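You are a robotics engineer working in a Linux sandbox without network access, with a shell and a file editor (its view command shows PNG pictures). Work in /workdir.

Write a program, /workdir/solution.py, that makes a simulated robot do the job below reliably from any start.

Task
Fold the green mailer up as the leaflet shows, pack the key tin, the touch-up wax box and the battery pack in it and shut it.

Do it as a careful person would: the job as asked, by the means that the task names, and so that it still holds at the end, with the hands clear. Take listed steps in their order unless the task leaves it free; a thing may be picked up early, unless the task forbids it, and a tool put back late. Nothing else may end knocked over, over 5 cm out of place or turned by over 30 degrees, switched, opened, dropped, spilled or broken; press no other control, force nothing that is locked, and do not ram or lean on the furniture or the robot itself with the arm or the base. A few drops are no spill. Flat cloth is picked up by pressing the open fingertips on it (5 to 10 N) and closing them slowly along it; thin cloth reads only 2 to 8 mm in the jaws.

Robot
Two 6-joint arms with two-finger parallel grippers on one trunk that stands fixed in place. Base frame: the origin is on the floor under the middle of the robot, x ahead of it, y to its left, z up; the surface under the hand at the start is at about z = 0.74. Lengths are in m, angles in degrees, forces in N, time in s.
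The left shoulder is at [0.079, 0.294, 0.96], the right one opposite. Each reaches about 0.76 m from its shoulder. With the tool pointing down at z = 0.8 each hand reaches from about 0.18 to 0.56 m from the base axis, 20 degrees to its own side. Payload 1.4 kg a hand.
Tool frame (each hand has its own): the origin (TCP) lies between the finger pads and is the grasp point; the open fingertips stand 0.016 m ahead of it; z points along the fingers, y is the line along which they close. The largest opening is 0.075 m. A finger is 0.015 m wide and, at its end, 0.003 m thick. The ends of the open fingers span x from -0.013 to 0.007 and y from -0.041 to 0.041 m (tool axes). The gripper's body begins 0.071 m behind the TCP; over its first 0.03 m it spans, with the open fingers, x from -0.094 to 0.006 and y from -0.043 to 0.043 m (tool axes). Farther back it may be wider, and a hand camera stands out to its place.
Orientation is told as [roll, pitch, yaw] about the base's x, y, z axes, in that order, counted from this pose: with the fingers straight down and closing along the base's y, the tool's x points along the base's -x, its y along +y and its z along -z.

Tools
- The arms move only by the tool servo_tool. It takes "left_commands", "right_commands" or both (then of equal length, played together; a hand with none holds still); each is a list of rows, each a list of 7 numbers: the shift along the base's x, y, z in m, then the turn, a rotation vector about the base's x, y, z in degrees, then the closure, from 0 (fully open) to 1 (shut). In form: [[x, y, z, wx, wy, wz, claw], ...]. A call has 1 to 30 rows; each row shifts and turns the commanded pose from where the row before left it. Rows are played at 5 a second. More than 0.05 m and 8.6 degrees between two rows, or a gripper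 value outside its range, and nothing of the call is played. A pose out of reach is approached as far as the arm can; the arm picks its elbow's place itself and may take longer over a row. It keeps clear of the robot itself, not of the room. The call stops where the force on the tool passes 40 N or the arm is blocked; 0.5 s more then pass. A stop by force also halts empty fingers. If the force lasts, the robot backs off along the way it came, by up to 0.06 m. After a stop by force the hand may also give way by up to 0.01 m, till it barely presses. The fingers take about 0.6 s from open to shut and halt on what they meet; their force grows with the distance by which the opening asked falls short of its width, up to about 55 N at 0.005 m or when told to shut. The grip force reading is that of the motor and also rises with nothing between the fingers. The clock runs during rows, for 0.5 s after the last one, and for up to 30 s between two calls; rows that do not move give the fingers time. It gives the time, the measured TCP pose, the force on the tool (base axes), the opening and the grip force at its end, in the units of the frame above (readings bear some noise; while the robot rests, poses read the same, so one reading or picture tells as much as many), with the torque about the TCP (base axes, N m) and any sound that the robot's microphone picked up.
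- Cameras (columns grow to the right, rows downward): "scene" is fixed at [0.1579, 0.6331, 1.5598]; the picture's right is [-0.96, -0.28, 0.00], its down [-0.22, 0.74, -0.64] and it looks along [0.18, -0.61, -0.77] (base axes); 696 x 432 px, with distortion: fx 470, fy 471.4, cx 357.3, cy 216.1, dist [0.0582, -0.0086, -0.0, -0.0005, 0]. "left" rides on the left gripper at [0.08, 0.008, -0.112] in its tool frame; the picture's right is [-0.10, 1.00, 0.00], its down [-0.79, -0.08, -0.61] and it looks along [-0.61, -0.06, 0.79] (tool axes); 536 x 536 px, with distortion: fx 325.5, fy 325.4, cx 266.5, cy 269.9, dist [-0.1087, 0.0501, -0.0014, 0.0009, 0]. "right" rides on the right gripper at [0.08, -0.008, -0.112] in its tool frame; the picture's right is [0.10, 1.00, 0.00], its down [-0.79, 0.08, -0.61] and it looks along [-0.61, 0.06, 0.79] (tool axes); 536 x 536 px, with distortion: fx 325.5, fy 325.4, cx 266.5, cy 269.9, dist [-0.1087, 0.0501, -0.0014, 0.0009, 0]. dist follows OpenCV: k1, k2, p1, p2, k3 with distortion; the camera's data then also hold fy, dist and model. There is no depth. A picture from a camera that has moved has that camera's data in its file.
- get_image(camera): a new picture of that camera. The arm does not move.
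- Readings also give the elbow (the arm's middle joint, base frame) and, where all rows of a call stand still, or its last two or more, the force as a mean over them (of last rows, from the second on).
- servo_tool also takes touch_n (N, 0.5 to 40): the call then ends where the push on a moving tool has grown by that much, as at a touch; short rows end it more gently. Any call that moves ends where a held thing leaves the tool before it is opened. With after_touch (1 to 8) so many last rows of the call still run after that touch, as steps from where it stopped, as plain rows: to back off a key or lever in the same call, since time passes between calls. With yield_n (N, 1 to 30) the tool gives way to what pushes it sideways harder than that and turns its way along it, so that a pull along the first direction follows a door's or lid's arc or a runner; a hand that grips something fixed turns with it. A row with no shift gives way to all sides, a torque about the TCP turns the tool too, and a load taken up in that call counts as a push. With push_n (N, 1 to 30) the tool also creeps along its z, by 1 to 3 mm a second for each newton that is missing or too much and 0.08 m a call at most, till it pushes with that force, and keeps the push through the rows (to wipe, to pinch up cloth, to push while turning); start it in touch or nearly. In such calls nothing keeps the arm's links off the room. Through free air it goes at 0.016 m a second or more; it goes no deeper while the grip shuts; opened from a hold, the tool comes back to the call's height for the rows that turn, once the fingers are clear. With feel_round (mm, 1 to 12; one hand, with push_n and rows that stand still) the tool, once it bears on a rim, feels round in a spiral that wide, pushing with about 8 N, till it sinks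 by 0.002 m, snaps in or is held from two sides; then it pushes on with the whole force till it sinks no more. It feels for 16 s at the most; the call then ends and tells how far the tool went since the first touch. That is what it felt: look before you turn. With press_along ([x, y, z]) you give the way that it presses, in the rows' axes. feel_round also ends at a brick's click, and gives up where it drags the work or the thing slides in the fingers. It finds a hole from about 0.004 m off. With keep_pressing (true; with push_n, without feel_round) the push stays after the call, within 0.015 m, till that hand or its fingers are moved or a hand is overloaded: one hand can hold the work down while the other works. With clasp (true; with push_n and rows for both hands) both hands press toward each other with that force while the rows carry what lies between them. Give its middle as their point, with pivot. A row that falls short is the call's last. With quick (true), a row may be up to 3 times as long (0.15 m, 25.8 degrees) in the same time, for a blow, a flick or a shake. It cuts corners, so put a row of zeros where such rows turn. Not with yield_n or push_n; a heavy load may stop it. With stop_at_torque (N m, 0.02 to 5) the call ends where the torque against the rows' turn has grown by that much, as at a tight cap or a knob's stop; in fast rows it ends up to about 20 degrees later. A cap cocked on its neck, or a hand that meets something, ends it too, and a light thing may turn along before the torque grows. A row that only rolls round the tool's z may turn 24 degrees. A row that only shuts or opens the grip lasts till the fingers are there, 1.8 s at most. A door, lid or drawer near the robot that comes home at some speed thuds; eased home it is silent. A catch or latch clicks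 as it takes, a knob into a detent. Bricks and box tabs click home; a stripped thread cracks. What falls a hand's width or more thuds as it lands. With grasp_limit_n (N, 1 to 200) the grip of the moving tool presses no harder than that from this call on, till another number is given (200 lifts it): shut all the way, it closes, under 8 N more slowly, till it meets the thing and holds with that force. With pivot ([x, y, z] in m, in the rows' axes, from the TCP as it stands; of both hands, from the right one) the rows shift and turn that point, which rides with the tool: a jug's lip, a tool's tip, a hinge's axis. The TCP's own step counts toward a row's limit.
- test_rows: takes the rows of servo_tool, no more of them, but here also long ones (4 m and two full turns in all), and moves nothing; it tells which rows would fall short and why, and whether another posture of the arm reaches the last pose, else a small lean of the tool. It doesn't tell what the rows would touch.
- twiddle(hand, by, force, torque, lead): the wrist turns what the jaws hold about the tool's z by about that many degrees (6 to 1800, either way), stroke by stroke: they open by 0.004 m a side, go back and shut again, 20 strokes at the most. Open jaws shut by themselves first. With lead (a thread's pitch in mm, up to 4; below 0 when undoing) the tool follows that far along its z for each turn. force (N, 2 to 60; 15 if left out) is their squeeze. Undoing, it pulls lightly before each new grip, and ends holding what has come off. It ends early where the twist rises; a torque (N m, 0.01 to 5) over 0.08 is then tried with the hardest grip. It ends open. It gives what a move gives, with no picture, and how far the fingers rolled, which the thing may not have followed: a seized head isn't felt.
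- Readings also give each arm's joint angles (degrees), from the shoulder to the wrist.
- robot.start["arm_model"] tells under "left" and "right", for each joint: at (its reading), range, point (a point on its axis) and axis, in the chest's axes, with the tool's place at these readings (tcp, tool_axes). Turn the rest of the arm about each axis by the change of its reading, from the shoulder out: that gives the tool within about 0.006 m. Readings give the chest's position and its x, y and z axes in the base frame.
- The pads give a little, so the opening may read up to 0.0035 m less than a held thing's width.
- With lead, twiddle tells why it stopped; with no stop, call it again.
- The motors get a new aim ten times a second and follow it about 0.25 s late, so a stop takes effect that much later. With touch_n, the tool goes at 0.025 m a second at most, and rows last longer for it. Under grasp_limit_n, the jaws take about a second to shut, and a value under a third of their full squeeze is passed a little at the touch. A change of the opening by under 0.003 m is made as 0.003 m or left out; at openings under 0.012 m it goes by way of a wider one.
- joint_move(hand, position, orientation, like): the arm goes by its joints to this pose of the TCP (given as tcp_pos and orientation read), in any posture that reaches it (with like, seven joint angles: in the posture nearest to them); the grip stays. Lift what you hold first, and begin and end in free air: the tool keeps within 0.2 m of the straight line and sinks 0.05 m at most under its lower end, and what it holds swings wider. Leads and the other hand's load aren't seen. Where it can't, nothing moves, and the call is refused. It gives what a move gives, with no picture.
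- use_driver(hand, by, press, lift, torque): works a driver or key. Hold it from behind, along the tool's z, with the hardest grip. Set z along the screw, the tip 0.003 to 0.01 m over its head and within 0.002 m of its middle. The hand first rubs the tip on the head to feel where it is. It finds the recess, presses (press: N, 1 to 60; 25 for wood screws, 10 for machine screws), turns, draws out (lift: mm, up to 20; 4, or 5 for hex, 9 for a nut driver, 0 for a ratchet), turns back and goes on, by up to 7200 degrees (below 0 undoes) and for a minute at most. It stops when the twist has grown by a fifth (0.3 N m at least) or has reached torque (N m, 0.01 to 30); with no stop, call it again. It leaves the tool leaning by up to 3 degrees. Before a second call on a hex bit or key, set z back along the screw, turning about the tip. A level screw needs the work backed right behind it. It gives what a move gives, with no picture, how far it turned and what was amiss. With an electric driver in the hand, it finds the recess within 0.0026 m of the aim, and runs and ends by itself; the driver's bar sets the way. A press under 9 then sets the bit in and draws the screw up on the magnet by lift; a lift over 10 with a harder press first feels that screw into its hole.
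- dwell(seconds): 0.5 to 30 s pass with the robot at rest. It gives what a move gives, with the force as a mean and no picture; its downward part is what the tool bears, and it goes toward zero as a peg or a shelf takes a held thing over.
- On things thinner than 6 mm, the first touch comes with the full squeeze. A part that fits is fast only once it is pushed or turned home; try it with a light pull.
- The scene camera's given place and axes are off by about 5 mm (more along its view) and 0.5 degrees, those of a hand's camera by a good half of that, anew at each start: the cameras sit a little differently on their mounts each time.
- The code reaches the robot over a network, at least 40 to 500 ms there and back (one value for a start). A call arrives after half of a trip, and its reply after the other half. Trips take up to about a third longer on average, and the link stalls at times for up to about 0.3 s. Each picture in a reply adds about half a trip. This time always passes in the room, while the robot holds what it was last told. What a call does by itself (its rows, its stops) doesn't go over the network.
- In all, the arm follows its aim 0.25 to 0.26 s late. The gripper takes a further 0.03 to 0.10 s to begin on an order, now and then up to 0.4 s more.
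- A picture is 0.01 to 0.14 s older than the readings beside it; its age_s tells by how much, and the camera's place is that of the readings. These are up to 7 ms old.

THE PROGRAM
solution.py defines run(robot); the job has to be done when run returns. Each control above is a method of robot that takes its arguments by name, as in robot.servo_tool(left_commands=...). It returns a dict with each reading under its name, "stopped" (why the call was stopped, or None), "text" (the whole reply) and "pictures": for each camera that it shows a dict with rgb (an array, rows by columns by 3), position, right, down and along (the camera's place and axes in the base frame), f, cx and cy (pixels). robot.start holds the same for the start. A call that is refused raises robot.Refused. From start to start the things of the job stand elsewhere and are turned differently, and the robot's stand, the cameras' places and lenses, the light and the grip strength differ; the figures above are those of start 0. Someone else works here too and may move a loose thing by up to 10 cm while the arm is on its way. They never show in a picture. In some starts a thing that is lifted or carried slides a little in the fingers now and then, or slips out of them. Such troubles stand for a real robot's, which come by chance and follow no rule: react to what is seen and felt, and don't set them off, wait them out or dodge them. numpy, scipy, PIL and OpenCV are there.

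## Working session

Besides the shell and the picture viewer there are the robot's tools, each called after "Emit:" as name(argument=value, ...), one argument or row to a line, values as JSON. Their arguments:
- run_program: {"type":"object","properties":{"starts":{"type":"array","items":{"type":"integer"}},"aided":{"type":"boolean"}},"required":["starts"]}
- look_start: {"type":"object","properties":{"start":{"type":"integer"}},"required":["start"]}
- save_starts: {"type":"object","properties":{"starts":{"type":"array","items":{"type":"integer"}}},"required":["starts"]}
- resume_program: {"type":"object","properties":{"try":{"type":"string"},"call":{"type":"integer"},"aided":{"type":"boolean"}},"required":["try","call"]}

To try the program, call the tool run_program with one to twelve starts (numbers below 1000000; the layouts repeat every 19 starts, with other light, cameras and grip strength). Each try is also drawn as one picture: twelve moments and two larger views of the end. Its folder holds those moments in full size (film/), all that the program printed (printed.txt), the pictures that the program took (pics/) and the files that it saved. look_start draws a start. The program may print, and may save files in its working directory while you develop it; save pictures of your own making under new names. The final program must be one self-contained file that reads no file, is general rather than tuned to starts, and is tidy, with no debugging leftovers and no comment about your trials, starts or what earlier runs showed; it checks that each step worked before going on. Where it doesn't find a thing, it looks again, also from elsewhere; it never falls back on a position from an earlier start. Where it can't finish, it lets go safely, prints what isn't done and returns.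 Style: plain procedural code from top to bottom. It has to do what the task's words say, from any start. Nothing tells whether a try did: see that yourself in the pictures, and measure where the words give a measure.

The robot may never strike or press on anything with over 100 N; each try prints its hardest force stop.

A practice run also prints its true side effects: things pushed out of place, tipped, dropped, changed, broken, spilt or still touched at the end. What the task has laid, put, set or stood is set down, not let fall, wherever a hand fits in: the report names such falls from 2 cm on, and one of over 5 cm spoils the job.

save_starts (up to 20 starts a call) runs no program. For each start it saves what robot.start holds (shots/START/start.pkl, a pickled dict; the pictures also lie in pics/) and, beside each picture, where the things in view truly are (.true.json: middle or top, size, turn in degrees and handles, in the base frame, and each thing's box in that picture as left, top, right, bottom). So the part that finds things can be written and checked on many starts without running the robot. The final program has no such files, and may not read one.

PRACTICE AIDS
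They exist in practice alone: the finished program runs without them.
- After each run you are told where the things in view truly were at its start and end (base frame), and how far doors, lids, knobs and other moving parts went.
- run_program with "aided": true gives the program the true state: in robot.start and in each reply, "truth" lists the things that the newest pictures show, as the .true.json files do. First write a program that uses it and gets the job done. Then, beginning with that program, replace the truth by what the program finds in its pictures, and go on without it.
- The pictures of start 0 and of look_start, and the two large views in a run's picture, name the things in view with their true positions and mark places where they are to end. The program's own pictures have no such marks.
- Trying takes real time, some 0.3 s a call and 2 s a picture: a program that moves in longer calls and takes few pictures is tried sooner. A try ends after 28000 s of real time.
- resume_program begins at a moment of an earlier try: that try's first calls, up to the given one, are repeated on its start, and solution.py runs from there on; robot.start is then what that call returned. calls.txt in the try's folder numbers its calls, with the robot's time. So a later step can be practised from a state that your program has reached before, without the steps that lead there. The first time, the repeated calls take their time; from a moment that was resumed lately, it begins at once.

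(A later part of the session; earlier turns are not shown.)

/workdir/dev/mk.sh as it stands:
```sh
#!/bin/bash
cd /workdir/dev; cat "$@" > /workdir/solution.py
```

View /workdir/v/a.png

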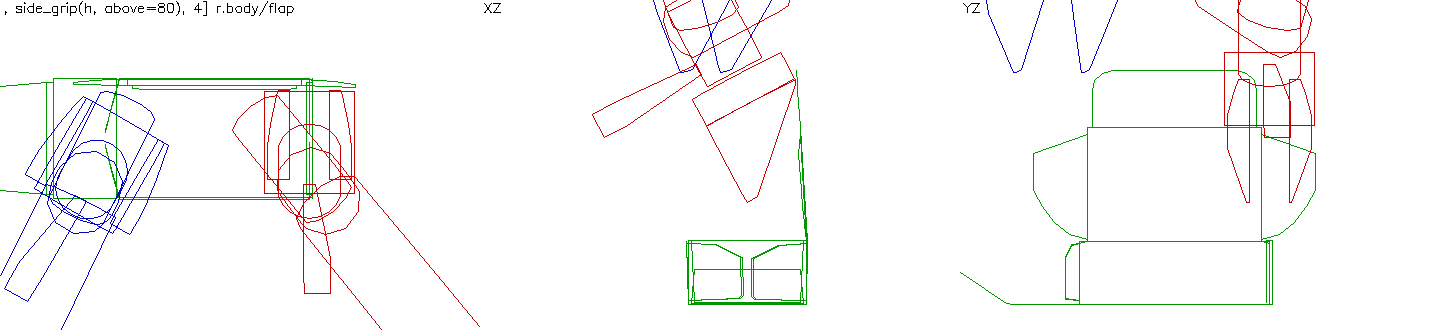

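```bash
cd /workdir; ls; ls src; wc -l src/*.py solution.py; ls runs | tail -20
```

```text
__pycache__
dev
old
pics
runs
shots
solution.py
src
start0
v
a_kin.py
b_model.py
c_vision.py
d_motion.py
dall.sh
dry.py
dry_hooks.py
e9.py
e_find.py
f_fold.py
g_pack.py
geo.py
h_close.py
mk.sh
t1.py
t9.py
x_dev.py
z_run.py
   126 src/a_kin.py
   165 src/b_model.py
   264 src/c_vision.py
   214 src/d_motion.py
   137 src/dry.py
    36 src/dry_hooks.py
     6 src/e9.py
   233 src/e_find.py
   483 src/f_fold.py
   209 src/g_pack.py
    17 src/geo.py
   188 src/h_close.py
    21 src/t1.py
     4 src/t9.py
    89 src/x_dev.py
   179 src/z_run.py
  2150 solution.py
  4521 total
074_start160
074_start161
074_start163
074_start164
074_start165
074_start167
074_start168
074_start169
075_start200
075_start201
075_start202
075_start203
075_start204
075_start205
075_start206
075_start207
075_start208
075_start209
075_start210
075_start211
```

```bash
cd /workdir/src; cat f_fold.py
```

```text
# ---------------------------------------------------------------- folding

PALM = vec(6, 0, -71)


def spot(h, x, y, z):
    """A point for the left hand, as it is for the left hand or mirrored for the right one."""
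    return vec(x, y * SIDE[h], z)


def slide(h, points, R, tip=TIP, step=30.0):
    glide(h, [at(point, R, tip) for point in points], step)


def hover(h, point, R):
    """Brings the shut fingers over a point of the mailer. Gives the tool axes, leaned as far as the arm needs."""
    R = mailer_frame()[1].T @ leaned(h, at(point, R))[1]
    swing(h, at(point + vec(-30, 0, 95), R), 0)
    return R


def press(h, point, R, force):
    point = vec(*point[:2], CARD + 3)
    glide(h, [at(point + vec(-14, 0, 37), R), at(point + 9 * UP, R)]
          + [pushing(h, point, R, -UP * force * k) for k in (0, 0.15, 0.4, 0.7, 1)], 20)
    say(h)
    if tip_place(h)[2] > 22:
        raise Trouble("the %s hand could not press the mailer down" % h)
    may_have_moved(3, 1)


def hold(h, point, R, force=22.0):
    """Presses the mailer onto the table with the shut fingers."""
    R = hover(h, point, R)
    confirm(h)
    press(h, point, R, force)
    return R


def ease_off(h, *shifts):
    """Takes the push off the tool and moves it on by these shifts in the mailer's frame."""
    p, R = true_pose(h)
    glide(h, [(p, R)] + [(p + mailer_frame()[1] @ shift, R) for shift in shifts], 20)


def back_out(h, distance=90.0):
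    p, R = true_pose(h)
    glide(h, [(p + 2 * UP, R), (p + 10 * UP - distance * R[:, 2], R)], 25)


def slide_blank(goal):
    """Slides the flat blank to the goal under the fingers of both hands, which lean the way that they go."""
    start, force = S.x[PLACE].copy(), 10
    points = {h: spot(h, np.clip(365 - (start[0] + goal[0]) / 2, -40, 95), 80, CARD + 3) for h in HANDS}
    ways = {h: unit(np.diff(placed(points[h][None], np.array([start, goal])), axis=0)[0, 0]) for h in HANDS}
    axes = {h: hold(h, points[h], turn(9 * np.cross(UP, ways[h] @ rz(start[2]))) @ upright(h, 0, 4), force) for h in HANDS}

    def pose(h, ahead=0):
        return pushing(h, points[h] + ahead, axes[h], force * (0.55 * ways[h] @ mailer_frame()[1] - UP))

    poses = {h: [] for h in HANDS}
    for k in np.linspace(0, 1, 9)[1:]:
        S.x[PLACE] = start + (goal - start) * k
        for h in HANDS:
            poses[h].append(pose(h))
    if play({h: line(h, poses[h], 60) for h in HANDS}):
        say('left'); say('right')
        play({h: line(h, [pose(h, np.clip(points[h] - tip_place(h), -20, 20) * [1, 1, 0])], 5) for h in HANDS})
    say('left'); say('right')
    left, right = (tip_place(h) - points[h] for h in HANDS)
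    S.x[PLACE] += *(mailer_frame()[1] @ (left + right) / 2)[:2], (right - left)[0] / 160 / RAD
    move({h: line(h, [true_pose(h), (true_pose(h)[0] + 70 * UP, true_pose(h)[1])]) for h in HANDS})
    may_have_moved(15, 5)


def pry(h, edge, out, length, R, finger, top, preload=25.0, gap=46.0):
    """Presses one pad against the edge of a flat panel and carries the edge up by friction, which leaves the
    panel standing open a little."""
    tip = pad(finger, gap)
    swing(h, at(edge + 8 * out + 60 * UP, R, tip), gap)
    slide(h, [edge + 8 * out + 14 * UP], R, tip)
    may_have_moved(1.5, 0.5)
    confirm(h)
    slide(h, [edge + 5 * out + 5 * UP, edge + 5 * out - 4 * UP], R, tip, 5)
    say(h, tip)
    slide(h, [edge + out * (5 - (preload + 5) * k / 6) + UP * (k / 2 - 4) for k in range(1, 7)], R, tip)
    say(h, tip)
    path = [edge - out * preload + UP * z for z in np.arange(-0.3, 3.5, 0.7)]
    path += [edge + out * (length * (np.cos(a * RAD) - 1) - preload) + UP * length * np.sin(a * RAD)
             for a in np.linspace(6, top, 13)]
    slide(h, path, R, tip)
    say(h, tip); peek(h)
    ease_off(h, 0.6 * length * out - 0.1 * length * UP, 0.6 * length * out + 30 * UP)
    may_have_moved(5, 2)


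def raise_handle(h):
    """Bends up the inner wall of one side, while the other hand holds the blank next to it."""
    swing(h, far_pose(h))
    hold(OTHER[h], spot(h, 16, 118, 0), sided(h, ry(-5) @ rx(40) @ DOWN), 15)
    pry(h, spot(h, 0, 229.6, 0), spot(h, 0, 1, 0), 65, sided(h, rx(-16) @ DOWN), SIDE[h], 65)
    expect(h + " top", 2, 2)
    expect(h + " inner", 31, 4)
    back_out(OTHER[h])


def take_handle(h):
    """Stands the inner wall upright between the jaws and grips it."""
    R, outer = sided(h, rx(-25) @ DOWN), pad(SIDE[h], OPENING)
    end = on_panel(h + " inner", spot(h, 0, 229.6, 0))
    start = spot(h, 22, abs(end[1]) + 12, 0)
    swing(h, at(start + 80 * UP, R, outer), OPENING)
    confirm(h)
    slide(h, [start + 8 * UP], R, outer)
    glide(h, [(*at(spot(h, 22, y, z), R, pad(SIDE[h], gap)), gap) for y, z, gap in ((202, 9, 50), (178, 15, 10))], 8)
    set_gap(h, 0, grasp_limit_n=200)
    if S.reply[h + "_finger_gap"] < 0.001:
        raise Trouble("the side wall is not held")


def tilted(point, tilt, pivot=-122.0):
    """A point of the blank, when the blank is tilted up about a line across it."""
    return vec(pivot, 0, 0) + ry(-tilt) @ (point - vec(pivot, 0, 0))


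def handle_pose(h, tilt, slope=65):
    """The hand's pose on the handle, for a tilt of the blank and a slope of the handle."""
    R = sided(h, rx(slope - 90) @ DOWN)
    return at(tilted(spot(h, 22, 166.5, 3) - 16 * R[:, 2], tilt), ry(-tilt) @ R)


def move_by_handle(h, goal, tilt):
    """Slides the mailer to the goal by the gripped wall and tilts its far end up on the way."""
    start, poses = S.x[PLACE].copy(), []
    for k in np.linspace(0.1, 1, 10):
        S.x[PLACE] = start + (goal - start) * k
        poses.append(handle_pose(h, tilt * k ** 0.6))
    glide(h, poses, 12)


def drop_handle(h, tilt):
    p, R = handle_pose(h, tilt, 45)
    glide(h, [(p, R), (p, R, 20), (p - 15 * R[:, 2], R, 40), (p - 80 * R[:, 2], R)], 12)
    expect(h + " top", 2, 2)
    expect(h + " inner", 32, 3)


def lid_axes(h, point, slope):
    """Tool axes with which the flat side of the shut fingers lies under the lid."""
    spin = max(min(slope - 90, 0), -np.interp(point[2], (55, 115), (5, 65)))
    yaw, aside = np.interp(abs(point[1]), (90, 180), (5, 22)), np.interp(slope, (90, 122, 145), (75, 58, 34))
    return sided(h, rz(yaw) @ rx(-aside) @ DOWN @ rz(spin))


def lid_pose(h, point, slope):
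    return at(point, lid_axes(h, point, slope))


def polar(h, hinge, slope, radius, y):
    """A point at this slope and distance from a hinge across the blank."""
    return spot(h, hinge + radius * np.cos(slope * RAD), y, HALF_CARD + radius * np.sin(slope * RAD))


def across(h, back, aside):
    """Tool axes with the jaws closing along the mailer's x, leaning toward the robot and to the hand's side."""
    return sided(h, ry(-back) @ rx(-aside) @ rz(-90) @ DOWN)


def prop_lid(h, goal):
    """Brings the blank to the goal and leaves it tilted, with its lid on the other hand's fingers."""
    o = OTHER[h]
    take_handle(h)
    move_by_handle(h, goal, 39)
    say(h); peek(h)
    if S.reply[h + "_finger_gap"] < 0.001:
        raise Trouble("the side wall is not held")
    swing(o, lid_pose(o, spot(o, 140, 182, 100), 90), 0)
    glide(o, [lid_pose(o, spot(o, x, y, z), 28) for x, y, z in ((142, 175, 72), (148, 68, 72), (135, 68, 115), (128, 68, 140))], 15)
    say(o); peek('scene')
    drop_handle(h, 32)
    S.x[PLACE] += -20, 0, -6 * SIDE[h]
    expect("base", 25, 2.5)
    may_have_moved(12, 4)


def crease_front(h):
    """Holds the front wall down while the other hand lifts all the rest."""
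    o = OTHER[h]
    point = spot(h, -84, 30, 0)
    R = hover(h, point, across(h, 14, 12))
    confirm(h)
    expect("base", 0, 0)
    S.x[0] += 8
    press(h, point, R, 22)
    peek(h, 'scene')
    glide(o, [lid_pose(o, polar(o, -59, a, 235, 68), a + 10) for a in range(36, 85, 6)], 15)
    say(o); peek('scene')
    glide(o, [lid_pose(o, polar(o, -59, a, 235, 68), a + 10) for a in range(78, 29, -6)], 20)
    back_out(h, 80)
    peek('scene')


def crease_moment(angle, rest=0.0):
    """What the crease of the front or back wall takes to be bent to an angle from where it rests, in N mm.
    Far over, the ears bear on the side walls and add to it."""
    return 10.5 * np.clip(angle - rest, 0, 20 + 0.38 * (angle - 20)) + np.interp(angle, (138, 150), (0, 250))


def press_base(h):
    """Presses the tilted base flat, which bends the back wall up over the other hand's fingers."""
    point = spot(h, -16, 45, 0)
    press(h, point, hover(h, point, across(h, 24, 20)), 22)
    may_have_moved(10, 3)
    expect("back", 52, 6)
    expect("front", 36, 4)
    expect("lid", 6, 4)
    expect(OTHER[h] + " wing", 10, 6)


def slope_of(h, hinge, tip=TIP):
    x, _, z = tip_place(h, tip)
    return np.arctan2(z - 7, x - hinge) / RAD


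def sweep_lid(h, first, most, last):
    """Pushes the lid over the base from behind, and lets it come back. Far over, the fingers slide down
    to the back wall, which spares the lid's crease."""
    def pose(a, moment):
        radius = np.interp(a, (60, 105, 122, 138), (135, 120, 90, 52))
        point = polar(h, 59, a + np.interp(a, (118, 138), (3, -6)), radius, 60)
        way = ry(-a) @ vec(-np.interp(a, (110, 125, 139, 147), (0, 0.6, 0.6, 0.3)), 0, 1)
        return pushing(h, point, lid_axes(h, point, a), way * moment / radius)

    done = push(h, [pose(a, crease_moment(a, first - 10)) for a in np.arange(most, first, -4)[::-1]], 14)
    say(h, tag=f'{slope_of(h, 59):.0f}'); peek('scene')
    if done and most > 140 and slope_of(h, 59) < most - 2:
        push(h, [pose(most, crease_moment(most) + 250)], 4)
        say(h, tag=f'{slope_of(h, 59):.0f}'); peek('scene')
    glide(h, [pose(a, 0.6 * crease_moment(a, 0.62 * (most - 20))) for a in np.arange(last, most, 7)[::-1]], 20)


def press_handle(h):
    R = sided(h, rx(-25) @ DOWN)
    glide(h, [pushing(h, spot(h, 22, 166.5, 3) - 16 * R[:, 2], R, -UP * force) for force in (0, 8, 16, 24)], 12)


def start_back(h, goal):
    """Bends the back wall half way up, and leaves the other hand's fingers behind the lid."""
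    prop_lid(h, goal + [8, 6 * SIDE[h], 2 * SIDE[h]])
    crease_front(h)
    press_base(h)
    sweep_lid(OTHER[h], angle("back"), 102, 42)
    expect("back", 51, 6)
    expect("lid", 2, 3)
    back_out(h, 80)
    may_have_moved(3, 1)
    confirm(h)


def fold_back(h, goal, most):
    """Sweeps the lid far over the base with the other hand, so that the back wall springs back to upright."""
    o = OTHER[h]
    if angle("back") < 30:
        start_back(h, goal)
    else:
        if not near(goal, 35, 12):
            take_handle(h)
            move_by_handle(h, goal, 0)
            drop_handle(h, 0)
            survey()
        behind = max(angle("back") - 20, 27)
        swing(o, lid_pose(o, polar(o, 59, behind, 135, 195), 90), 0)
        glide(o, [lid_pose(o, polar(o, 59, behind, 135, 60), behind)], 18)
    take_handle(h)
    press_handle(h)
    say(h); peek(h)
    sweep_lid(o, min(angle("back"), 60), most, 66)
    expect("back", 80, 5)
    expect("lid", 4, 6)
    expect(o + " wing", 3, 4)
    for side in HANDS:
        expect(side + " back ear", -12, 5)
    glide(o, [lid_pose(o, polar(o, 59, 62, 135, 195), 90)], 18)
    swing(o, far_pose(o))
    drop_handle(h, 0)
    may_have_moved(8, 3)


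def fold_front(h, force):
    """Sweeps the front wall far over the base, so that it springs back to upright."""
    o, start, R, tip = OTHER[h], angle("front"), across(h, 20, 33), pad(-SIDE[h], 30)

    def pose(a, moment, away=0.0):
        radius = 44
        point = polar(h, -59, 180 - a, radius, 42) if a > 70 else polar(h, -59, 180 - a, 63, 52) + 19 * R[:, 2]
        normal = vec(np.sin(a * RAD), 0, np.cos(a * RAD))
        return pushing(h, point - normal * HALF_CARD - vec(away, 0, 0), R, normal * moment / radius, tip)

    hold(o, spot(o, 25, 55, 0), across(o, 16, 30), 25)
    p, axes = pose(start, 0, 14)
    swing(h, (p + 60 * UP, axes), 30)
    confirm(h)
    if push(h, [pose(start, 0, 14)] + [pose(a, crease_moment(a, start)) for a in np.linspace(start, 153, 21)], 12):
        say(h, tip, f'{180 - slope_of(h, -59, tip):.0f}'); peek(h)
        push(h, [pose(158, force * 44)], 4)
    expect("front", 80, 5)
    may_have_bent(4, "back")
    for side in HANDS:
        expect(side + " front ear", -20, 5)
    say(h, tip, f'{180 - slope_of(h, -59, tip):.0f}'); peek(h)
    p, axes = pose(72, 0, 6)
    glide(h, [pose(a, 0.6 * crease_moment(a, 90)) for a in np.linspace(145, 80, 8)] + [(p, axes), (p + 60 * UP, axes)], 14)
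    may_have_moved(8, 3)
    back_out(o)


def front_grip(h, above=0.0):
    return at(on_panel("front", spot(h, -101 - above, 42, 0)), across(h, np.clip(90 - angle("front"), 5, 22), 25))


def shift_box(goal):
    """Slides the box to the goal by its standing front wall."""
    h = "left" if ease("left", front_grip("left")) > min(ease("right", front_grip("right")), 12) else "right"
    swing(OTHER[h], far_pose(OTHER[h]))
    swing(h, front_grip(h, 75), 40)
    confirm(h)
    glide(h, [front_grip(h, 45), front_grip(h)], 20)
    set_gap(h, 0, grasp_limit_n=40)
    start, poses = S.x[PLACE].copy(), []
    for k in np.linspace(0, 1, 6):
        S.x[PLACE] = start + (goal - start) * k
        poses.append(front_grip(h))
    glide(h, poses, 12)
    say(h)
    let_go(h, 36, 70)
    may_have_moved(6, 2)


def upright(h, back=25.0, aside=0.0):
    """Tool axes with the jaws closing along the mailer's y, leaning away from the lid and to the hand's side."""
    return sided(h, rx(-aside) @ ry(-back) @ DOWN)


def is_locked(h):
    return angle(h + " outer") > 80


def fold_ears(h, most, enough):
    """Sweeps the two ears of one side far in, so that they spring back to about square. The finger's height
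    keeps a loose wall short of upright meanwhile, or the ear would dig into the card below it."""
    loose = not is_locked(OTHER[h])
    for wall, s, back, aside in (("front", -1, 10, 36), ("back", 1, 20 if loose else 26, 51)):
        ear = "%s %s ear" % (h, wall)
        if angle(ear) >= enough:
            continue

        def pose(e, force, slope, radius=45.0, away=0.0):
            angles = {ear: e, wall: slope}
            point, behind = (on_panel(ear, spot(h, s * 89, 95.1 + radius, -d - away), angles) for d in (7, 8))
            R = across(h, back, np.interp(e, (60, 115), (aside, 33)))
            return pushing(h, vec(*point[:2], max(point[2], 29)), R, (point - behind) * force)

        start, slope = min(angle(ear), 25), angle(wall)
        p, axes = pose(start, 0, slope, 75, 19 + 7 * s)
        swing(h, (p + 50 * UP, axes), 0)
        confirm(h)
        glide(h, [pose(start, 0, slope, 75, 19 + 7 * s), pose(start, 0, slope, 46, 18 + 5 * s)], 14)
        glide(h, [pose(e, np.interp(e - start, (0, 25), (0, 4)), np.interp(e, (20, 80), (87, 80)) if loose else slope)
                  for e in np.linspace(start, most, 15)], 12)
        say(h); peek(h)
        expect(ear, 75, 6)
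        if loose:
            expect(wall, 73 - 5 * s, 6)
        p, axes = pose(62, 0, 84, 44, 6)
        glide(h, [pose(e, np.interp(e, (80, most), (0, 3)), 86) for e in np.linspace(most - 12, 72, 6)]
              + [(p, axes), (p + spot(h, -15, 20, 70), axes)], 14)
        may_have_moved(3, 1)
        peek(h)


def press_ear(h, wall):
    """Grips an ear and presses it down, which stands its wall upright. The jaws follow the ear's own direction,
    or they would turn the whole box."""
    s, ear = 1 if wall == "back" else -1, "%s %s ear" % (h, wall)

    def pose(slope, force, back=0.0):
        R, angles = sided(h, rz(-11 * s)) @ upright(h, 29 + s * (slope - 70) / 2, 4), {wall: slope, ear: 79}
        return pushing(h, on_panel(ear, spot(h, s * 88, 139, 0), angles) - back * R[:, 2], R, -UP * force)

    start = angle(wall)
    glide(h, [(*pose(start, 0, 55), 36), pose(start, 0, 25), pose(start, 0)], 20)
    set_gap(h, 0, grasp_limit_n=30)
    glide(h, [pose(a, force) for a, force in zip(np.linspace(start, 92, 5), (0, 3, 6, 9, 11))], 8)
    say(h); peek(h)


def let_go(h, gap=36.0, distance=50.0):
    p, R = true_pose(h)
    glide(h, [(p, R), (p, R, gap), (p, R), (p + distance * UP, R)], 25)


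def roll_pose(h, y, z, roll, gap, inward=0.0, up=0.0):
    R = upright(h, np.interp(y, (100, 180), (42, 24)), roll)
    return (*pushing(h, spot(h, 18, y, z), R, spot(h, 0, -inward, up), pad(-SIDE[h], gap)), gap)


def raise_side(h):
    """Raises a side wall from under its outer crease and turns its inner half loosely over the ears."""
    swing(h, roll_pose(h, 245, 75, 45, 0)[:2], 0)
    confirm(h)
    glide(h, [roll_pose(h, y, z, 45, 0) for y, z in ((243, 12), (190, 9), (178, 11))], 14)
    glide(h, [roll_pose(h, *row) for row in (
        (170, 30, 45, 0, 1, 1), (157, 51, 42, 0, 1, 1), (143, 67, 40, 20, 1, 1),
        (112, 86, 40, 60), (85, 98, 40, 75), (61, 99, 39, 75), (55, 84, 31, 62), (53, 66, 16, 54), (53, 58, 8, 50))], 8)
    expect(h + " outer", 50, 10)


def squeeze(h, force):
    """Changes the force of a grip. The gripper leaves small changes out, so it may have to open a little first."""
    set_gap(h, 0, grasp_limit_n=force)
    if (S.reply[h + "_grasp_force"] > 22) != (force > 22):
        set_gap(h, S.reply[h + "_finger_gap"] * 1000 + 4)
        set_gap(h, 0, grasp_limit_n=force)


def lock_side(h):
    """Pinches the two halves of a side wall together and presses their ridge down with the gripper's palm,
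    till the tabs click into their slots."""
    def palm(force):
        return push(h, [pushing(h, spot(h, -45, 95.5, 66), upright(h, 46), -UP * force, PALM)], 6)

    glide(h, [roll_pose(h, *row) for row in ((55, 48, 0, 46), (62, 38, 0, 39), (74, 31, 0, 28), (82, 28, 0, 22))], 5)
    say(h); peek(h)
    for forces in ((0, 14, 24, 31, 37), (31, 37, 43), (31, 37, 43), (37, 43, 49)):
        squeeze(h, 200)
        say(h, tag='pinch'); peek(h)
        if S.reply[h + "_finger_gap"] < 0.0065:
            raise Trouble("the side wall has not come round its ears")
        squeeze(h, 7)
        for force in forces:
            if (S.clicks and force > 24) or not palm(force):
                break
            say(h, PALM); peek(h)
        if S.clicks:
            break
        palm(24)
    may_have_moved(4, 2)


def side_grip(h, force=0.0, above=0.0):
    return pushing(h, spot(h, 5, 95, 26 + above), upright(h, 28), -UP * force)


def hold_side(h):
    """Grips a locked side wall and presses it down."""
    swing(h, side_grip(h, above=80), 40)
    confirm(h)
    glide(h, [side_grip(h, above=55), side_grip(h)], 20)
    set_gap(h, 0, grasp_limit_n=40)
    glide(h, [side_grip(h, force) for force in (6, 14)], 10)


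def roll_side(h):
    """Rolls a side wall over its ears and locks it. For the first side the other hand stands the end walls
    upright by their other ears; for the second the first side does."""
    o = OTHER[h]
    first = not is_locked(o)
    if first:
        hold(o, spot(o, 0, 40, 0), upright(o, 25, 5))
    else:
        hold_side(o)
    raise_side(h)
    say(h); peek(h)
    if first:
        back_out(o, 100)
        press_ear(o, "front")
        let_go(o)
        press_ear(o, "back")
    lock_side(h)
    let_go(o, 36, 70)
    let_go(h, 36, 70)
```

```bash
cd /workdir/src; cat z_run.py; cat mk.sh
```

```text
# ---------------------------------------------------------------- the job

def withdraw():
    """Sets down what is carried, and takes both hands off the mailer."""
    for h in HANDS:
        S.aim[h] = read_pose(S.reply, h)
        p, R = S.aim[h]
        if S.carried and S.gap[h] == 0 and S.reply[h + "_finger_gap"] > 0.01:
            play({h: steps((p, R, 0), (vec(*p[:2], TABLE + 20), R, 0), 10)}, touch_n=8)
            release(h)
            p, R = S.aim[h]
        if p[2] < TABLE + 200:
            gap = max(S.gap[h], S.reply[h + "_finger_gap"] * 1000 + 18)
            away = 50 * UP - 50 * R[:, 2] if R[2, 2] < -0.6 else -90 * R[:, 2]
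            play({h: [(p, R, gap)] * 3 + steps((p, R, gap), (p + away, R, gap), 20)})
    S.carried = None


def attempt(aim, step):
    """Does a step, and takes the hands off if it runs into trouble. Tells whether it ran through."""
    try:
        step()
        return True
    except (Trouble, S.robot.Refused) as trouble:
        print("%s: %s" % (aim, trouble))
        withdraw()
        may_have_moved(8, 3)
        return False


def achieve(aim, is_done, step, check, tries=3):
    """Does a step and checks it, till its aim is reached. The step is told how often it has been tried."""
    for count in range(tries):
        if not is_done():
            attempt(aim, lambda: step(count))
            if not attempt(aim, check):
                check()
    if not is_done():
        raise Trouble(aim)
    stage(aim)


def make_room(goal):
    """Sets aside the things that lie in the way, and squares the blank up on the table."""
    squared = vec(np.clip(S.x[0], 310, goal[0]), goal[1], 0)

    def route():
        return S.x[PLACE], S.x[PLACE] if near(squared, 26, 10) else squared, goal

    def blocking():
        return [thing for thing in S.things if in_the_way(thing.size, thing.place, route())]

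    def step(count):
        if not blocking():
            slide_blank(squared)
            survey()
        for thing in blocking():
            set_aside(thing, route())

    def check():
        find_things(S.things)
        track(S.views[:1], 0.45)

    achieve("making room for the blank", lambda: near(squared, 26, 10) and not blocking(), step, check, 9)


def square_box(goal, shift=16, yaw=6):
    achieve("squaring the box up", lambda: near(goal, shift, yaw), lambda count: shift_box(goal), survey)


def fold_walls(goal):
    def bend_up(h):
        achieve("bending the %s side's end up" % h, lambda: angle(h + " inner") > 18, lambda count: raise_handle(h),
                lambda: survey(h + " inner"), 4)

    def raise_back(count):
        bend_up("left")
        fold_back("left", goal, 159 + min(2 * count, 4))

    bend_up("right")
    achieve("raising the back wall", lambda: angle("back") > 64, raise_back, lambda: survey("back", "front", "left inner"), 4)
    for force in (29, 34, 38):
        if angle("front") < 78:
            attempt("raising the front wall", lambda: fold_front("left", force))
            survey("front")
    achieve("raising the front wall", lambda: angle("front") > 68, lambda count: fold_front("left", 34), lambda: survey("front"), 2)


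def turn_ears_in(h, goal, most, enough):
    square_box(goal)
    hold(OTHER[h], spot(h, 0, -40, 0), upright(OTHER[h], 27, 10))
    fold_ears(h, most, enough)
    back_out(OTHER[h])


def check_side(h):
    """Looks at a side wall after a try to lock it, for the shape that the click suggests and else for the other.
    One that has sprung open may have any shape."""
    for locked in (S.clicks > 0, S.clicks == 0):
        if locked:
            for name in ("outer", "top", "inner", "front ear", "back ear"):
                expect(h + " " + name, 90, 0.5)
            expect("front", 88.5, 1.2)
            expect("back", 89.5, 1.2)
        else:
            for name, value, spread in (("outer", min(angle(h + " outer"), 50), 10), ("top", 28, 10), ("inner", 68, 15),
                                        ("front ear", 76, 10), ("back ear", 76, 10)):
                expect(h + " " + name, value, spread)
            may_have_bent(0 if is_locked(OTHER[h]) else 9, "front", "back")
        survey(h + " outer")
        if is_locked(h) == locked:
            break


def fold_sides(goal):
    ears = {h: (h + " front ear", h + " back ear") for h in HANDS}
    for h in ("right", "left"):
        achieve("folding the %s ears in" % h, lambda: min(map(angle, ears[h])) >= 60,
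                lambda count: turn_ears_in(h, goal, 142 + 4 * count, 60), lambda: survey(*ears[h]))
    for h in ("right", "left"):
        def roll(count):
            """Once the end walls are upright, the side wall jams under an ear that stands out."""
            S.clicks = 0
            most, enough = (158, 78) if is_locked(OTHER[h]) else (146, 60)
            if angle(h + " outer") < 25 and min(map(angle, ears[h])) < enough:
                turn_ears_in(h, goal, most, enough)
                survey(*ears[h])
            square_box(goal)
            roll_side(h)

        achieve("locking the %s side" % h, lambda: is_locked(h), roll, lambda: check_side(h))


def pack_things():
    for thing in S.things:
        achieve("packing the " + thing.name, lambda: is_packed(thing), lambda count: pack(thing),
                lambda: is_packed(thing) or find_things([thing]), 4)
    survey()


def shut_box():
    def squared(step):
        def do(count):
            if angle("lid") < 18:
                square_box(vec(378, 8, 0), 15, 5)
            step(count)
        return do

    wings = "left wing", "right wing"
    achieve("folding the flap", lambda: angle("flap") > 45, squared(lambda count: fold_flap("left", 96 + 6 * count)),
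            lambda: survey("flap"))
    achieve("folding the wings", lambda: min(map(angle, wings)) > 84, squared(lambda count: fold_wings()), lambda: survey(*wings))
    achieve("tucking the flap in", lambda: angle("lid") > 62, squared(lambda count: tuck_flap()), lambda: survey("lid", "flap"), 4)
    achieve("pressing the lid shut", lambda: S.pressed_home and angle("lid") > 76, lambda count: press_lid("left"),
            lambda: survey("lid"), 5)


def run(robot):
    begin(robot)
    S.things = list_things()
    try:
        first_shots = [make_shot(robot.start, name) for name in robot.start["pictures"]]
        find_mailer(vec(370, 0, 0), vec(230, 260, 180))
        for h in HANDS:
            learn_arm(h)
        find_things(S.things)
        find_table(S.views + first_shots)
        goal = vec(np.clip(max(min(S.x[0] - 15, 405), S.table.near + 142), 390, 420), np.clip(S.x[1], 20, 50), 0)
        make_room(goal)
        fold_walls(goal)
        fold_sides(goal)
        pack_things()
        shut_box()
        print("The mailer is folded, packed and shut.")
    except (Trouble, robot.Refused) as trouble:
        print("Not done: %s, and what comes after it." % trouble)
        withdraw()
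#!/bin/bash
# mk.sh experiment.py : development build;  mk.sh : final build
cd /workdir/src
if [ -n "$1" ]; then cat [a-w]_*.py x_dev.py "$@" > /workdir/solution.py
else cat [a-w]_*.py z_run.py | grep -v -E '^\s*(say|peek|note|stage)\(' > /workdir/solution.py; python3 -m py_compile /workdir/solution.py; grep -n -E '\b(say|peek|note|stage|DEV|save|load)\b' /workdir/solution.py; fi
```

```bash
cd /workdir/src; ./mk.sh z_run.py; cat g_pack.py; cat x_dev.py
```

```text
# ---------------------------------------------------------------- moving and packing the things

GRIP_HEIGHT = 6.5
PACKING_LEANS = (27, 18, 35)
ALL_LEANS = PACKING_LEANS + (8, 45, -4, -16, -26)


def list_things():
    """Each thing with its size, its colour, and its place across the box with the hand's roll there."""
    return [SimpleNamespace(name=name, size=size, ways_to_lie=[size], colour=colour, slot=slot, roll=roll, place=None)
            for name, size, colour, slot, roll in (("key tin", (70, 42, 16), "red", 45, 8),
                                                   ("touch-up wax box", (85, 32, 16), "red", -44, -8),
                                                   ("battery pack", (52, 30, 18), "yellow", -1, 0))]


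def footprint(size, places):
    return placed(block(*(np.linspace(-0.5, 0.5, 4) * length for length in size[:2]), (0,)), np.atleast_2d(places))


def grip_pose(place, size, lean):
    R = rz(place[2]) @ ry(-lean) @ DOWN
    return vec(*place[:2], TABLE + max(GRIP_HEIGHT, size[2] - 14)) - R @ TIP, R


def room_for(h, place, size, lean):
    p, R = grip_pose(place, size, lean)
    return min(ease(h, (p, R)), ease(h, (p + 80 * UP, R)), clearances(h, [(p, R, OPENING)])[0] - 8)


def best_grip(h, place, size, leans):
    """The room that the best grip on a thing leaves the hand, with that grip's way round and lean."""
    grips = [(room_for(h, place + [0, 0, half_turn], size, lean), half_turn, lean) for half_turn in (0, 180) for lean in leans]
    return max(grips, key=lambda grip: min(grip[0], 9) + grip[0] / 50 - abs(grip[2] - 27) / 10)


def hand_for(thing):
    return "left" if thing.place[1] > np.clip(S.x[1], -20, 20) else "right"


def may_have_tipped(thing):
    length, width, height = thing.ways_to_lie[0]
    thing.ways_to_lie[1:] = (length, height, width), (width, height, length)


def look_closely(h, thing):
    """Corrects a thing's place from the hand over it. Tells how far it lay from where it was taken to be."""
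    before, shot = thing.place, take(h)
    if not spot_thing(shot, thing, before, 130, 0.45):
        may_have_tipped(thing)
        if not spot_thing(shot, thing, before, 130, 0.45):
            raise Trouble("the %s is not where it was" % thing.name)
    thing.place[2] = before[2] + (thing.place[2] - before[2] + 90) % 180 - 90
    return np.linalg.norm(thing.place - before)


def pull_closer(h, thing):
    """Draws a thing that can't be gripped where it lies toward an easier place, under the shut fingers.
    They press on its far half, since it would tip over its near edge otherwise."""
    way = unit(vec(S.x[0] + 119, S.x[1] + 260 * SIDE[h], 0) - vec(*thing.place[:2], 0))

    def top(pulled=0.0):
        return vec(*thing.place[:2], TABLE + thing.size[2] + 1) + (pulled - 14) * way

    R = rz(np.arctan2(thing.place[1] - 300 * SIDE[h], thing.place[0] - 60) / RAD) @ ry(-10) @ DOWN
    R = leaned(h, (top() - R @ TIP, R))[1]
    swing(h, (top() - R @ [0, 0, 120], R), OPENING)
    look_closely(h, thing)
    axes = mailer_frame()[1]
    glide(h, [(top() + 15 * UP - R @ [0, 0, 35], R, 0)] + [
        pushing(h, in_mailer_frame(top(pulled)), axes.T @ R, (pull * way - force * UP) @ axes)
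        for pulled, pull, force in ((0, 0, 0), (0, 0, 5), (0, 0, 10), (6, 3, 10), (65, 3, 10))], 10)
    say(h)
    back_out(h)
    thing.place = thing.place + 52 * way
    set_gap(h, OPENING)
    look_closely(h, thing)


def pick(h, thing, leans):
    """Takes a thing across its width and lifts it clear of the others. Gives the hand's lean."""
    for _ in range(6):
        room, half_turn, lean = best_grip(h, thing.place, thing.size, leans)
        if room < 3:
            pull_closer(h, thing)
            continue
        thing.place[2] += half_turn
        p, R = grip_pose(thing.place, thing.size, lean)
        swing(h, (p + 80 * UP, R), OPENING)
        if look_closely(h, thing) < 12:
            break
    else:
        raise Trouble("the %s can't be gripped where it lies" % thing.name)
    p, R = grip_pose(thing.place, thing.size, lean)
    glide(h, [(p + 30 * UP, R, min(thing.size[1] + 30, OPENING)), (p, R)], 15)
    S.carried = thing
    set_gap(h, 0, grasp_limit_n=25)
    say(h)
    check_held(h)
    carry(h, line(h, [(p + 40 * UP, R)], 15))
    return lean


def check_held(h):
    thing = S.carried
    if abs(S.reply[h + "_finger_gap"] * 1000 + 1 - thing.size[1]) > 5:
        may_have_tipped(thing)
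        thing.place[:2], S.carried = true_pose(h)[0][:2], None
        raise Trouble("the %s is not held" % thing.name)


def carry(h, rows):
    """Moves with a thing in the jaws, and checks that it is still there."""
    done = play({h: rows})
    check_held(h)
    if not done:
        raise Trouble("the hand was stopped with the %s" % S.carried.name)


def release(h):
    set_gap(h, S.carried.size[1] + 6)
    S.carried = None


def in_the_way(size, places, route, margin=0):
    """Which places of a thing the blank touches on its route, or the hands at their work on it."""
    points = footprint(vec(*size) + 2 * margin, places)
    hit = np.zeros(points.shape[:2], bool)
    for start, end in zip(route, route[1:]):
        for place in np.linspace(start, end, 8):
            x, y, _ = np.moveaxis((points - [*place[:2], 0]) @ rz(place[2]), -1, 0)
            lid = end is not route[-1] or np.array_equal(place, start)
            hit |= (np.abs(y) < np.interp(x, (-137, -136, -76, -75, 75, 76, 235, 236, 305, 306),
                                          (-1, 164, 164, 244, 244, 164, 156, 100, 100, -1))) & (lid | (x < 165))
    for place, width in zip(route[1:], (38, 48)):
        x, y, _ = np.moveaxis(points - [*place[:2], 0], -1, 0)
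        hit |= (np.abs(x - 12) < width) & (np.abs(y) < 305)
    return hit.any(1)


def free_place(h, thing, lean, route):
    """The nearest place on the table at which a thing is out of the way and easy to take again."""
    places = block(np.arange(260, 591 - thing.size[0] / 2, 8.0), route[-1][1] + SIDE[h] * np.arange(180, 400, 8.0), (0,))
    margin = table_margin(footprint(thing.size, places)).min(1)
    cost = np.linalg.norm(places[:, :2] - thing.place[:2], axis=1) + 6 * np.maximum(35 - margin, 0)
    cost += 2000 * in_the_way(thing.size, places, route, 6)
    for other in S.things:
        if other is not thing:
            apart = np.abs(footprint(other.size, other.place)[0, :, None, :2] - places[:, :2]) - vec(*thing.size[:2]) / 2
            cost += 40 * np.maximum(-(apart - [14, 30]).max(2).min(0), 0)
    for i in np.argsort(cost):
        if margin[i] > 12 and min(room_for(h, places[i], thing.size, a) for a in (lean, 27)) > 6:
            return places[i]
    raise Trouble("there is no room for the %s" % thing.name)


def set_aside(thing, route):
    h = hand_for(thing)
    lean = pick(h, thing, ALL_LEANS)
    place = free_place(h, thing, lean, route)
    p, R = grip_pose(place, thing.size, lean)
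    carry(h, arc(h, [(p + 40 * UP, R)]))
    carry(h, line(h, [(p + z * UP, R) for z in (25, 12, 6, 2, -2)]))
    release(h)
    thing.place = place
    glide(h, [(p + 25 * UP, R), (p + 80 * UP, R, OPENING)], 20)
    look_closely(h, thing)


def is_packed(thing):
    return thing.place is not None and (np.abs(in_mailer_frame(vec(*thing.place[:2], TABLE))) < [50, 80, 1]).all()


def floor_shown(shot, thing):
    """How much of the box's green floor shows where the thing should lie. The front wall hides its near half."""
    top = block(np.linspace(0.15, 0.4, 5), np.linspace(-0.3, 0.3, 5), (1,)) * thing.size + CARD * UP
    green, cover = shown_at([shot], [shot.green], placed(top, thing.place[None]))
    return green.sum() / max(cover.sum(), 1)


def pack(thing):
    h = hand_for(thing)
    swing(OTHER[h], far_pose(OTHER[h]))
    if best_grip(h, thing.place, thing.size, PACKING_LEANS)[0] < 5:
        set_aside(thing, [S.x[PLACE]])
    lean = pick(h, thing, PACKING_LEANS)
    R = rx(thing.roll) @ ry(-max(lean, 26)) @ DOWN
    point = vec(4, thing.slot, CARD + max(GRIP_HEIGHT, thing.size[2] - 14) + thing.size[1] / 2 * abs(np.sin(thing.roll * RAD)))
    p, axes = true_pose(h)
    out = max(265 - abs(in_mailer_frame(p)[1]), 0)
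    carry(h, line(h, [(p + mailer_frame()[1] @ spot(h, 0, out, 0), axes)]))
    carry(h, arc(h, [at(spot(h, -15, 250, 55), R)]))
    carry(h, line(h, [at(spot(h, -20, 170, 98), R)]))
    confirm(h)
    carry(h, line(h, [at(vec(-20, thing.slot, 98), R)]))
    look(h)
    carry(h, line(h, [at(point + vec(-8, 0, 62), R), at(point + 12 * UP, R)], 20))
    carry(h, line(h, [at(point - 2 * UP, R)], 5))
    say(h)
    release(h)
    slide(h, [point + 25 * UP, vec(-20, thing.slot * 0.8, 95)], R, step=25)
    origin, axes = mailer_frame()
    thing.place = vec(*(origin + axes @ point)[:2], S.x[2])
    set_gap(h, OPENING)
    shot = take(h)
    slide(h, [spot(h, -25, 200, 115)], R)
    if floor_shown(shot, thing) > 0.7:
        find_things([thing])


# ---------------------------------------------------------------- development only
import pickle, os
np.set_printoptions(precision=2,suppress=True,linewidth=190)
TN={'front wall':'front','back wall':'back','lid':'lid','tuck flap':'flap'}
for a in HANDS:
    for k,v in {'front ear':'front ear','back ear':'back ear','outer wall':'outer','wall top':'top','inner wall':'inner','lid wing':'wing'}.items(): TN[a+' '+k]=a+' '+v
def short(n): return n if ' ' not in n else n[0].upper()+''.join(w[0] for w in n.split()[1:]) if 'ear' in n else n[0].upper()+n.split()[1][:3]
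def overlay(shot,scale=1):
    im=(255*(np.clip(shot.rgb,0,255)/255)**.75*(.6+.4*shot.clear[...,None])).astype(np.uint8)
    im=cv2.resize(im,None,fx=scale,fy=scale)
    px,ac,pan,J=visible_edges(shot,S.x,np.ones(len(NAMES),bool))
    if len(px):
        ok=edge_profile(shot,px,ac,1)[0].max(1)>.45
        for p,o in zip(px,ok): cv2.circle(im,tuple(np.rint((p+.5)*scale-.5).astype(int)),1,(255,255,0) if o else (255,0,0),-1)
    return im if shot.name=='scene' else im[::-1,::-1][int(100*scale):]
def save(n): pickle.dump({k:v for k,v in S.__dict__.items() if k not in('robot','views')},open(n+'.pkl','wb'))
def load(robot,f):
    S.__dict__.update(pickle.load(open('/workdir/runs/'+f+'.pkl','rb'))); S.robot=robot; S.reply=robot.start
    for h in HANDS:
        if not getattr(DEV,'dry',0) and np.linalg.norm(read_pose(S.reply,h)[0]-S.aim[h][0])>6: S.aim[h]=read_pose(S.reply,h)
    if len(S.x)==61: S.x=np.insert(S.x,3,0); S.cov=np.insert(np.insert(S.cov,3,0,0),3,0,1)
    S.clicks=0; S.pressed_home=False; S.__dict__.setdefault('carried',None)
    if 'gap' not in S.__dict__: S.gap={h:75*(1-S.grip[h]) for h in HANDS}
DEV=SimpleNamespace(log=[],n=0,truth={},quiet=False,pics=True,cheat=False,last={})
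_make,_track,_play=make_shot,track,play
def make_shot(reply,name):
    DEV.truth={t['name']:t for t in reply.get('truth',[])}; DEV.reply=reply
    shot=_make(reply,name); shot.truth=DEV.truth; return shot
def track(shots,enough):
    unsure=[n for n in NAMES[1:] if S.cov[ANGLE[n],ANGLE[n]]>15**2]
    x0=S.x.copy(); c0=S.cov.copy(); h=shots[0].name
    tip=lambda: tip_place(h) if h in HANDS else S.x[:3].copy()
    a=tip(); q=_track(shots,enough); DEV.n+=1; truth={}
    for shot in shots: truth.update(shot.truth)
    T={TN[n[13:]]:t['now'] for n,t in truth.items() if n[13:] in TN and 'now' in t}; m=truth.get('green mailer')
    txt=' '.join(f"{short(n)}={angle(n):.0f}"+(f"/{T[n]:.0f}" if n in T and abs(T[n]-angle(n))>1.5 else '') for n in NAMES[1:] if n in T and (abs(T[n]-x0[ANGLE[n]])>3.5 or abs(angle(n)-x0[ANGLE[n]])>3.5 or n in(unsure or{})) or n not in T and n in (unsure or {}))
    if not DEV.quiet: print(f" #{DEV.n} {''.join(s.name[0] for s in shots)} t{S.reply['time']:.0f} {S.found.sum():.0f}/{S.shown.sum():.0f}{'' if q else ' FAIL'} d{np.round(tip()-a).astype(int)} box{np.round(S.x[:3]).astype(int)}"+(f" T[{m['centre'][0]*1000:.0f} {m['centre'][1]*1000:.0f} {m['yaw']+90:.0f}]"+(f" tilt{m['tilt']}" if m['tilt'] else '') if m else ''),txt)
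    if DEV.cheat:
        for n,v in T.items(): expect(n,v,1.5)
    if DEV.pics:
        cv2.imwrite(f'o{DEV.n:03d}.jpg',np.hstack([cv2.resize(im,(im.shape[1]*432//im.shape[0],432)) for im in map(overlay,shots)])[...,::-1])
        pickle.dump((x0,c0,dict(S.seen_at),{k:v for k,v in S.reply.items() if k!='pictures'},[(s.name,s.lens,s.q,s.gap) for s in shots],unsure,truth),open(f'o{DEV.n:03d}.pkl','wb'))
    return q
def play(paths,**o):
    ok=_play(paths,**o); r=S.reply
    if ok and DEV.pics: DEV.log.append((dict(S.aim),{k:v for k,v in r.items() if k not in('pictures','truth','text')})); pickle.dump(DEV.log,open('log.pkl','wb'))
    extra={k:v for k,v in r.items() if k not in S.robot.start and k not in('truth',) and 'allow a turn' not in k and 'mean force' not in k and 'so far' not in k and 'stopped in' not in k}
    if not ok or extra: print(' !!',r['time'],str(r['stopped'])[:70],str(extra)[:160])
    return ok
def say(h,tip=TIP,tag=''):
    p,R=S.aim[h]; q=arm_angles(h,p,R)[0]; p,R=arm_pose(h,q+joint_error(h,q)); o,A=mailer_frame()
    print(f"  {tag} {h[0]} t{S.reply['time']:.0f} aim{np.round(A.T@(p+R@tip-o),1)} at{np.round(tip_place(h,tip),1)} F{np.round(A.T@S.reply[h+'_contact_force'],0)} gap{S.reply[h+'_finger_gap']*1000:.1f}")
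def peek(*cams,tag=''):
    T={}
    for c in cams:
        r=S.robot.get_image(camera=c); T.update({t['name']:t for t in r.get('truth',[])}); k=str(r.get('heard')).count('click'); S.clicks+=k
        if k: print(' !! peek click')
    m=T.get('green mailer',{})
    if DEV.cheat and tag=='set':
        for n,t in T.items():
            if n[13:] in TN and 'now' in t: expect(TN[n[13:]],t['now'],1.5)
    now={short(TN[n[13:]]):t['now'] for n,t in sorted(T.items()) if n[13:] in TN and 'now' in t}
    if m: now.update(x=m['centre'][0]*1000,y=m['centre'][1]*1000,yaw=m['yaw']+90,tilt=m['tilt'])
    new={k:v for k,v in now.items() if abs(v-DEV.last.get(k,0))>1.5}; DEV.last.update(new)
    print('  TRUE',tag,' '.join(f"{k}={v:.0f}" for k,v in new.items()))
_save=save
def save(n): _save(n); print('SAVED',n,S.calls)
class Counted:
    def __init__(s,r): s.r=r; s.start=r.start; s.Refused=r.Refused
    def __getattr__(s,k):
        def f(**a): S.calls+=1; return getattr(s.r,k)(**a)
        return f
_begin,_load=begin,load
def begin(robot): _begin(robot); S.robot=Counted(robot); S.calls=0
def load(robot,f,calls=None):
    _load(robot,f); S.robot=Counted(robot)
    if calls: S.calls=calls

import builtins
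def print(*a,**k):
    if getattr(DEV,'dry',0) or not DEV.pics or not os.path.isdir('/workdir/src') and 0: return builtins.print(*a,**k)
    with open('log.txt','a') as f: builtins.print(*a,**k,file=f)
def stage(aim):
    print('== DONE',aim,'t',S.reply['time'],'call',S.calls); _save('c%d'%S.calls) if DEV.pics else 0
def note(thing,fits):
    t=DEV.truth.get(thing.name); p=max(fits,key=lambda f:f[1])
    if p[1]>.45 and p[3] is thing: print('   ',thing.name[:3],np.round(p[0]).astype(int),' '.join(f'{f[1]:.2f}' for f in fits),*([np.round([t['centre'][0]*1000,t['centre'][1]*1000,t['yaw']]).astype(int)] if t else []))
```

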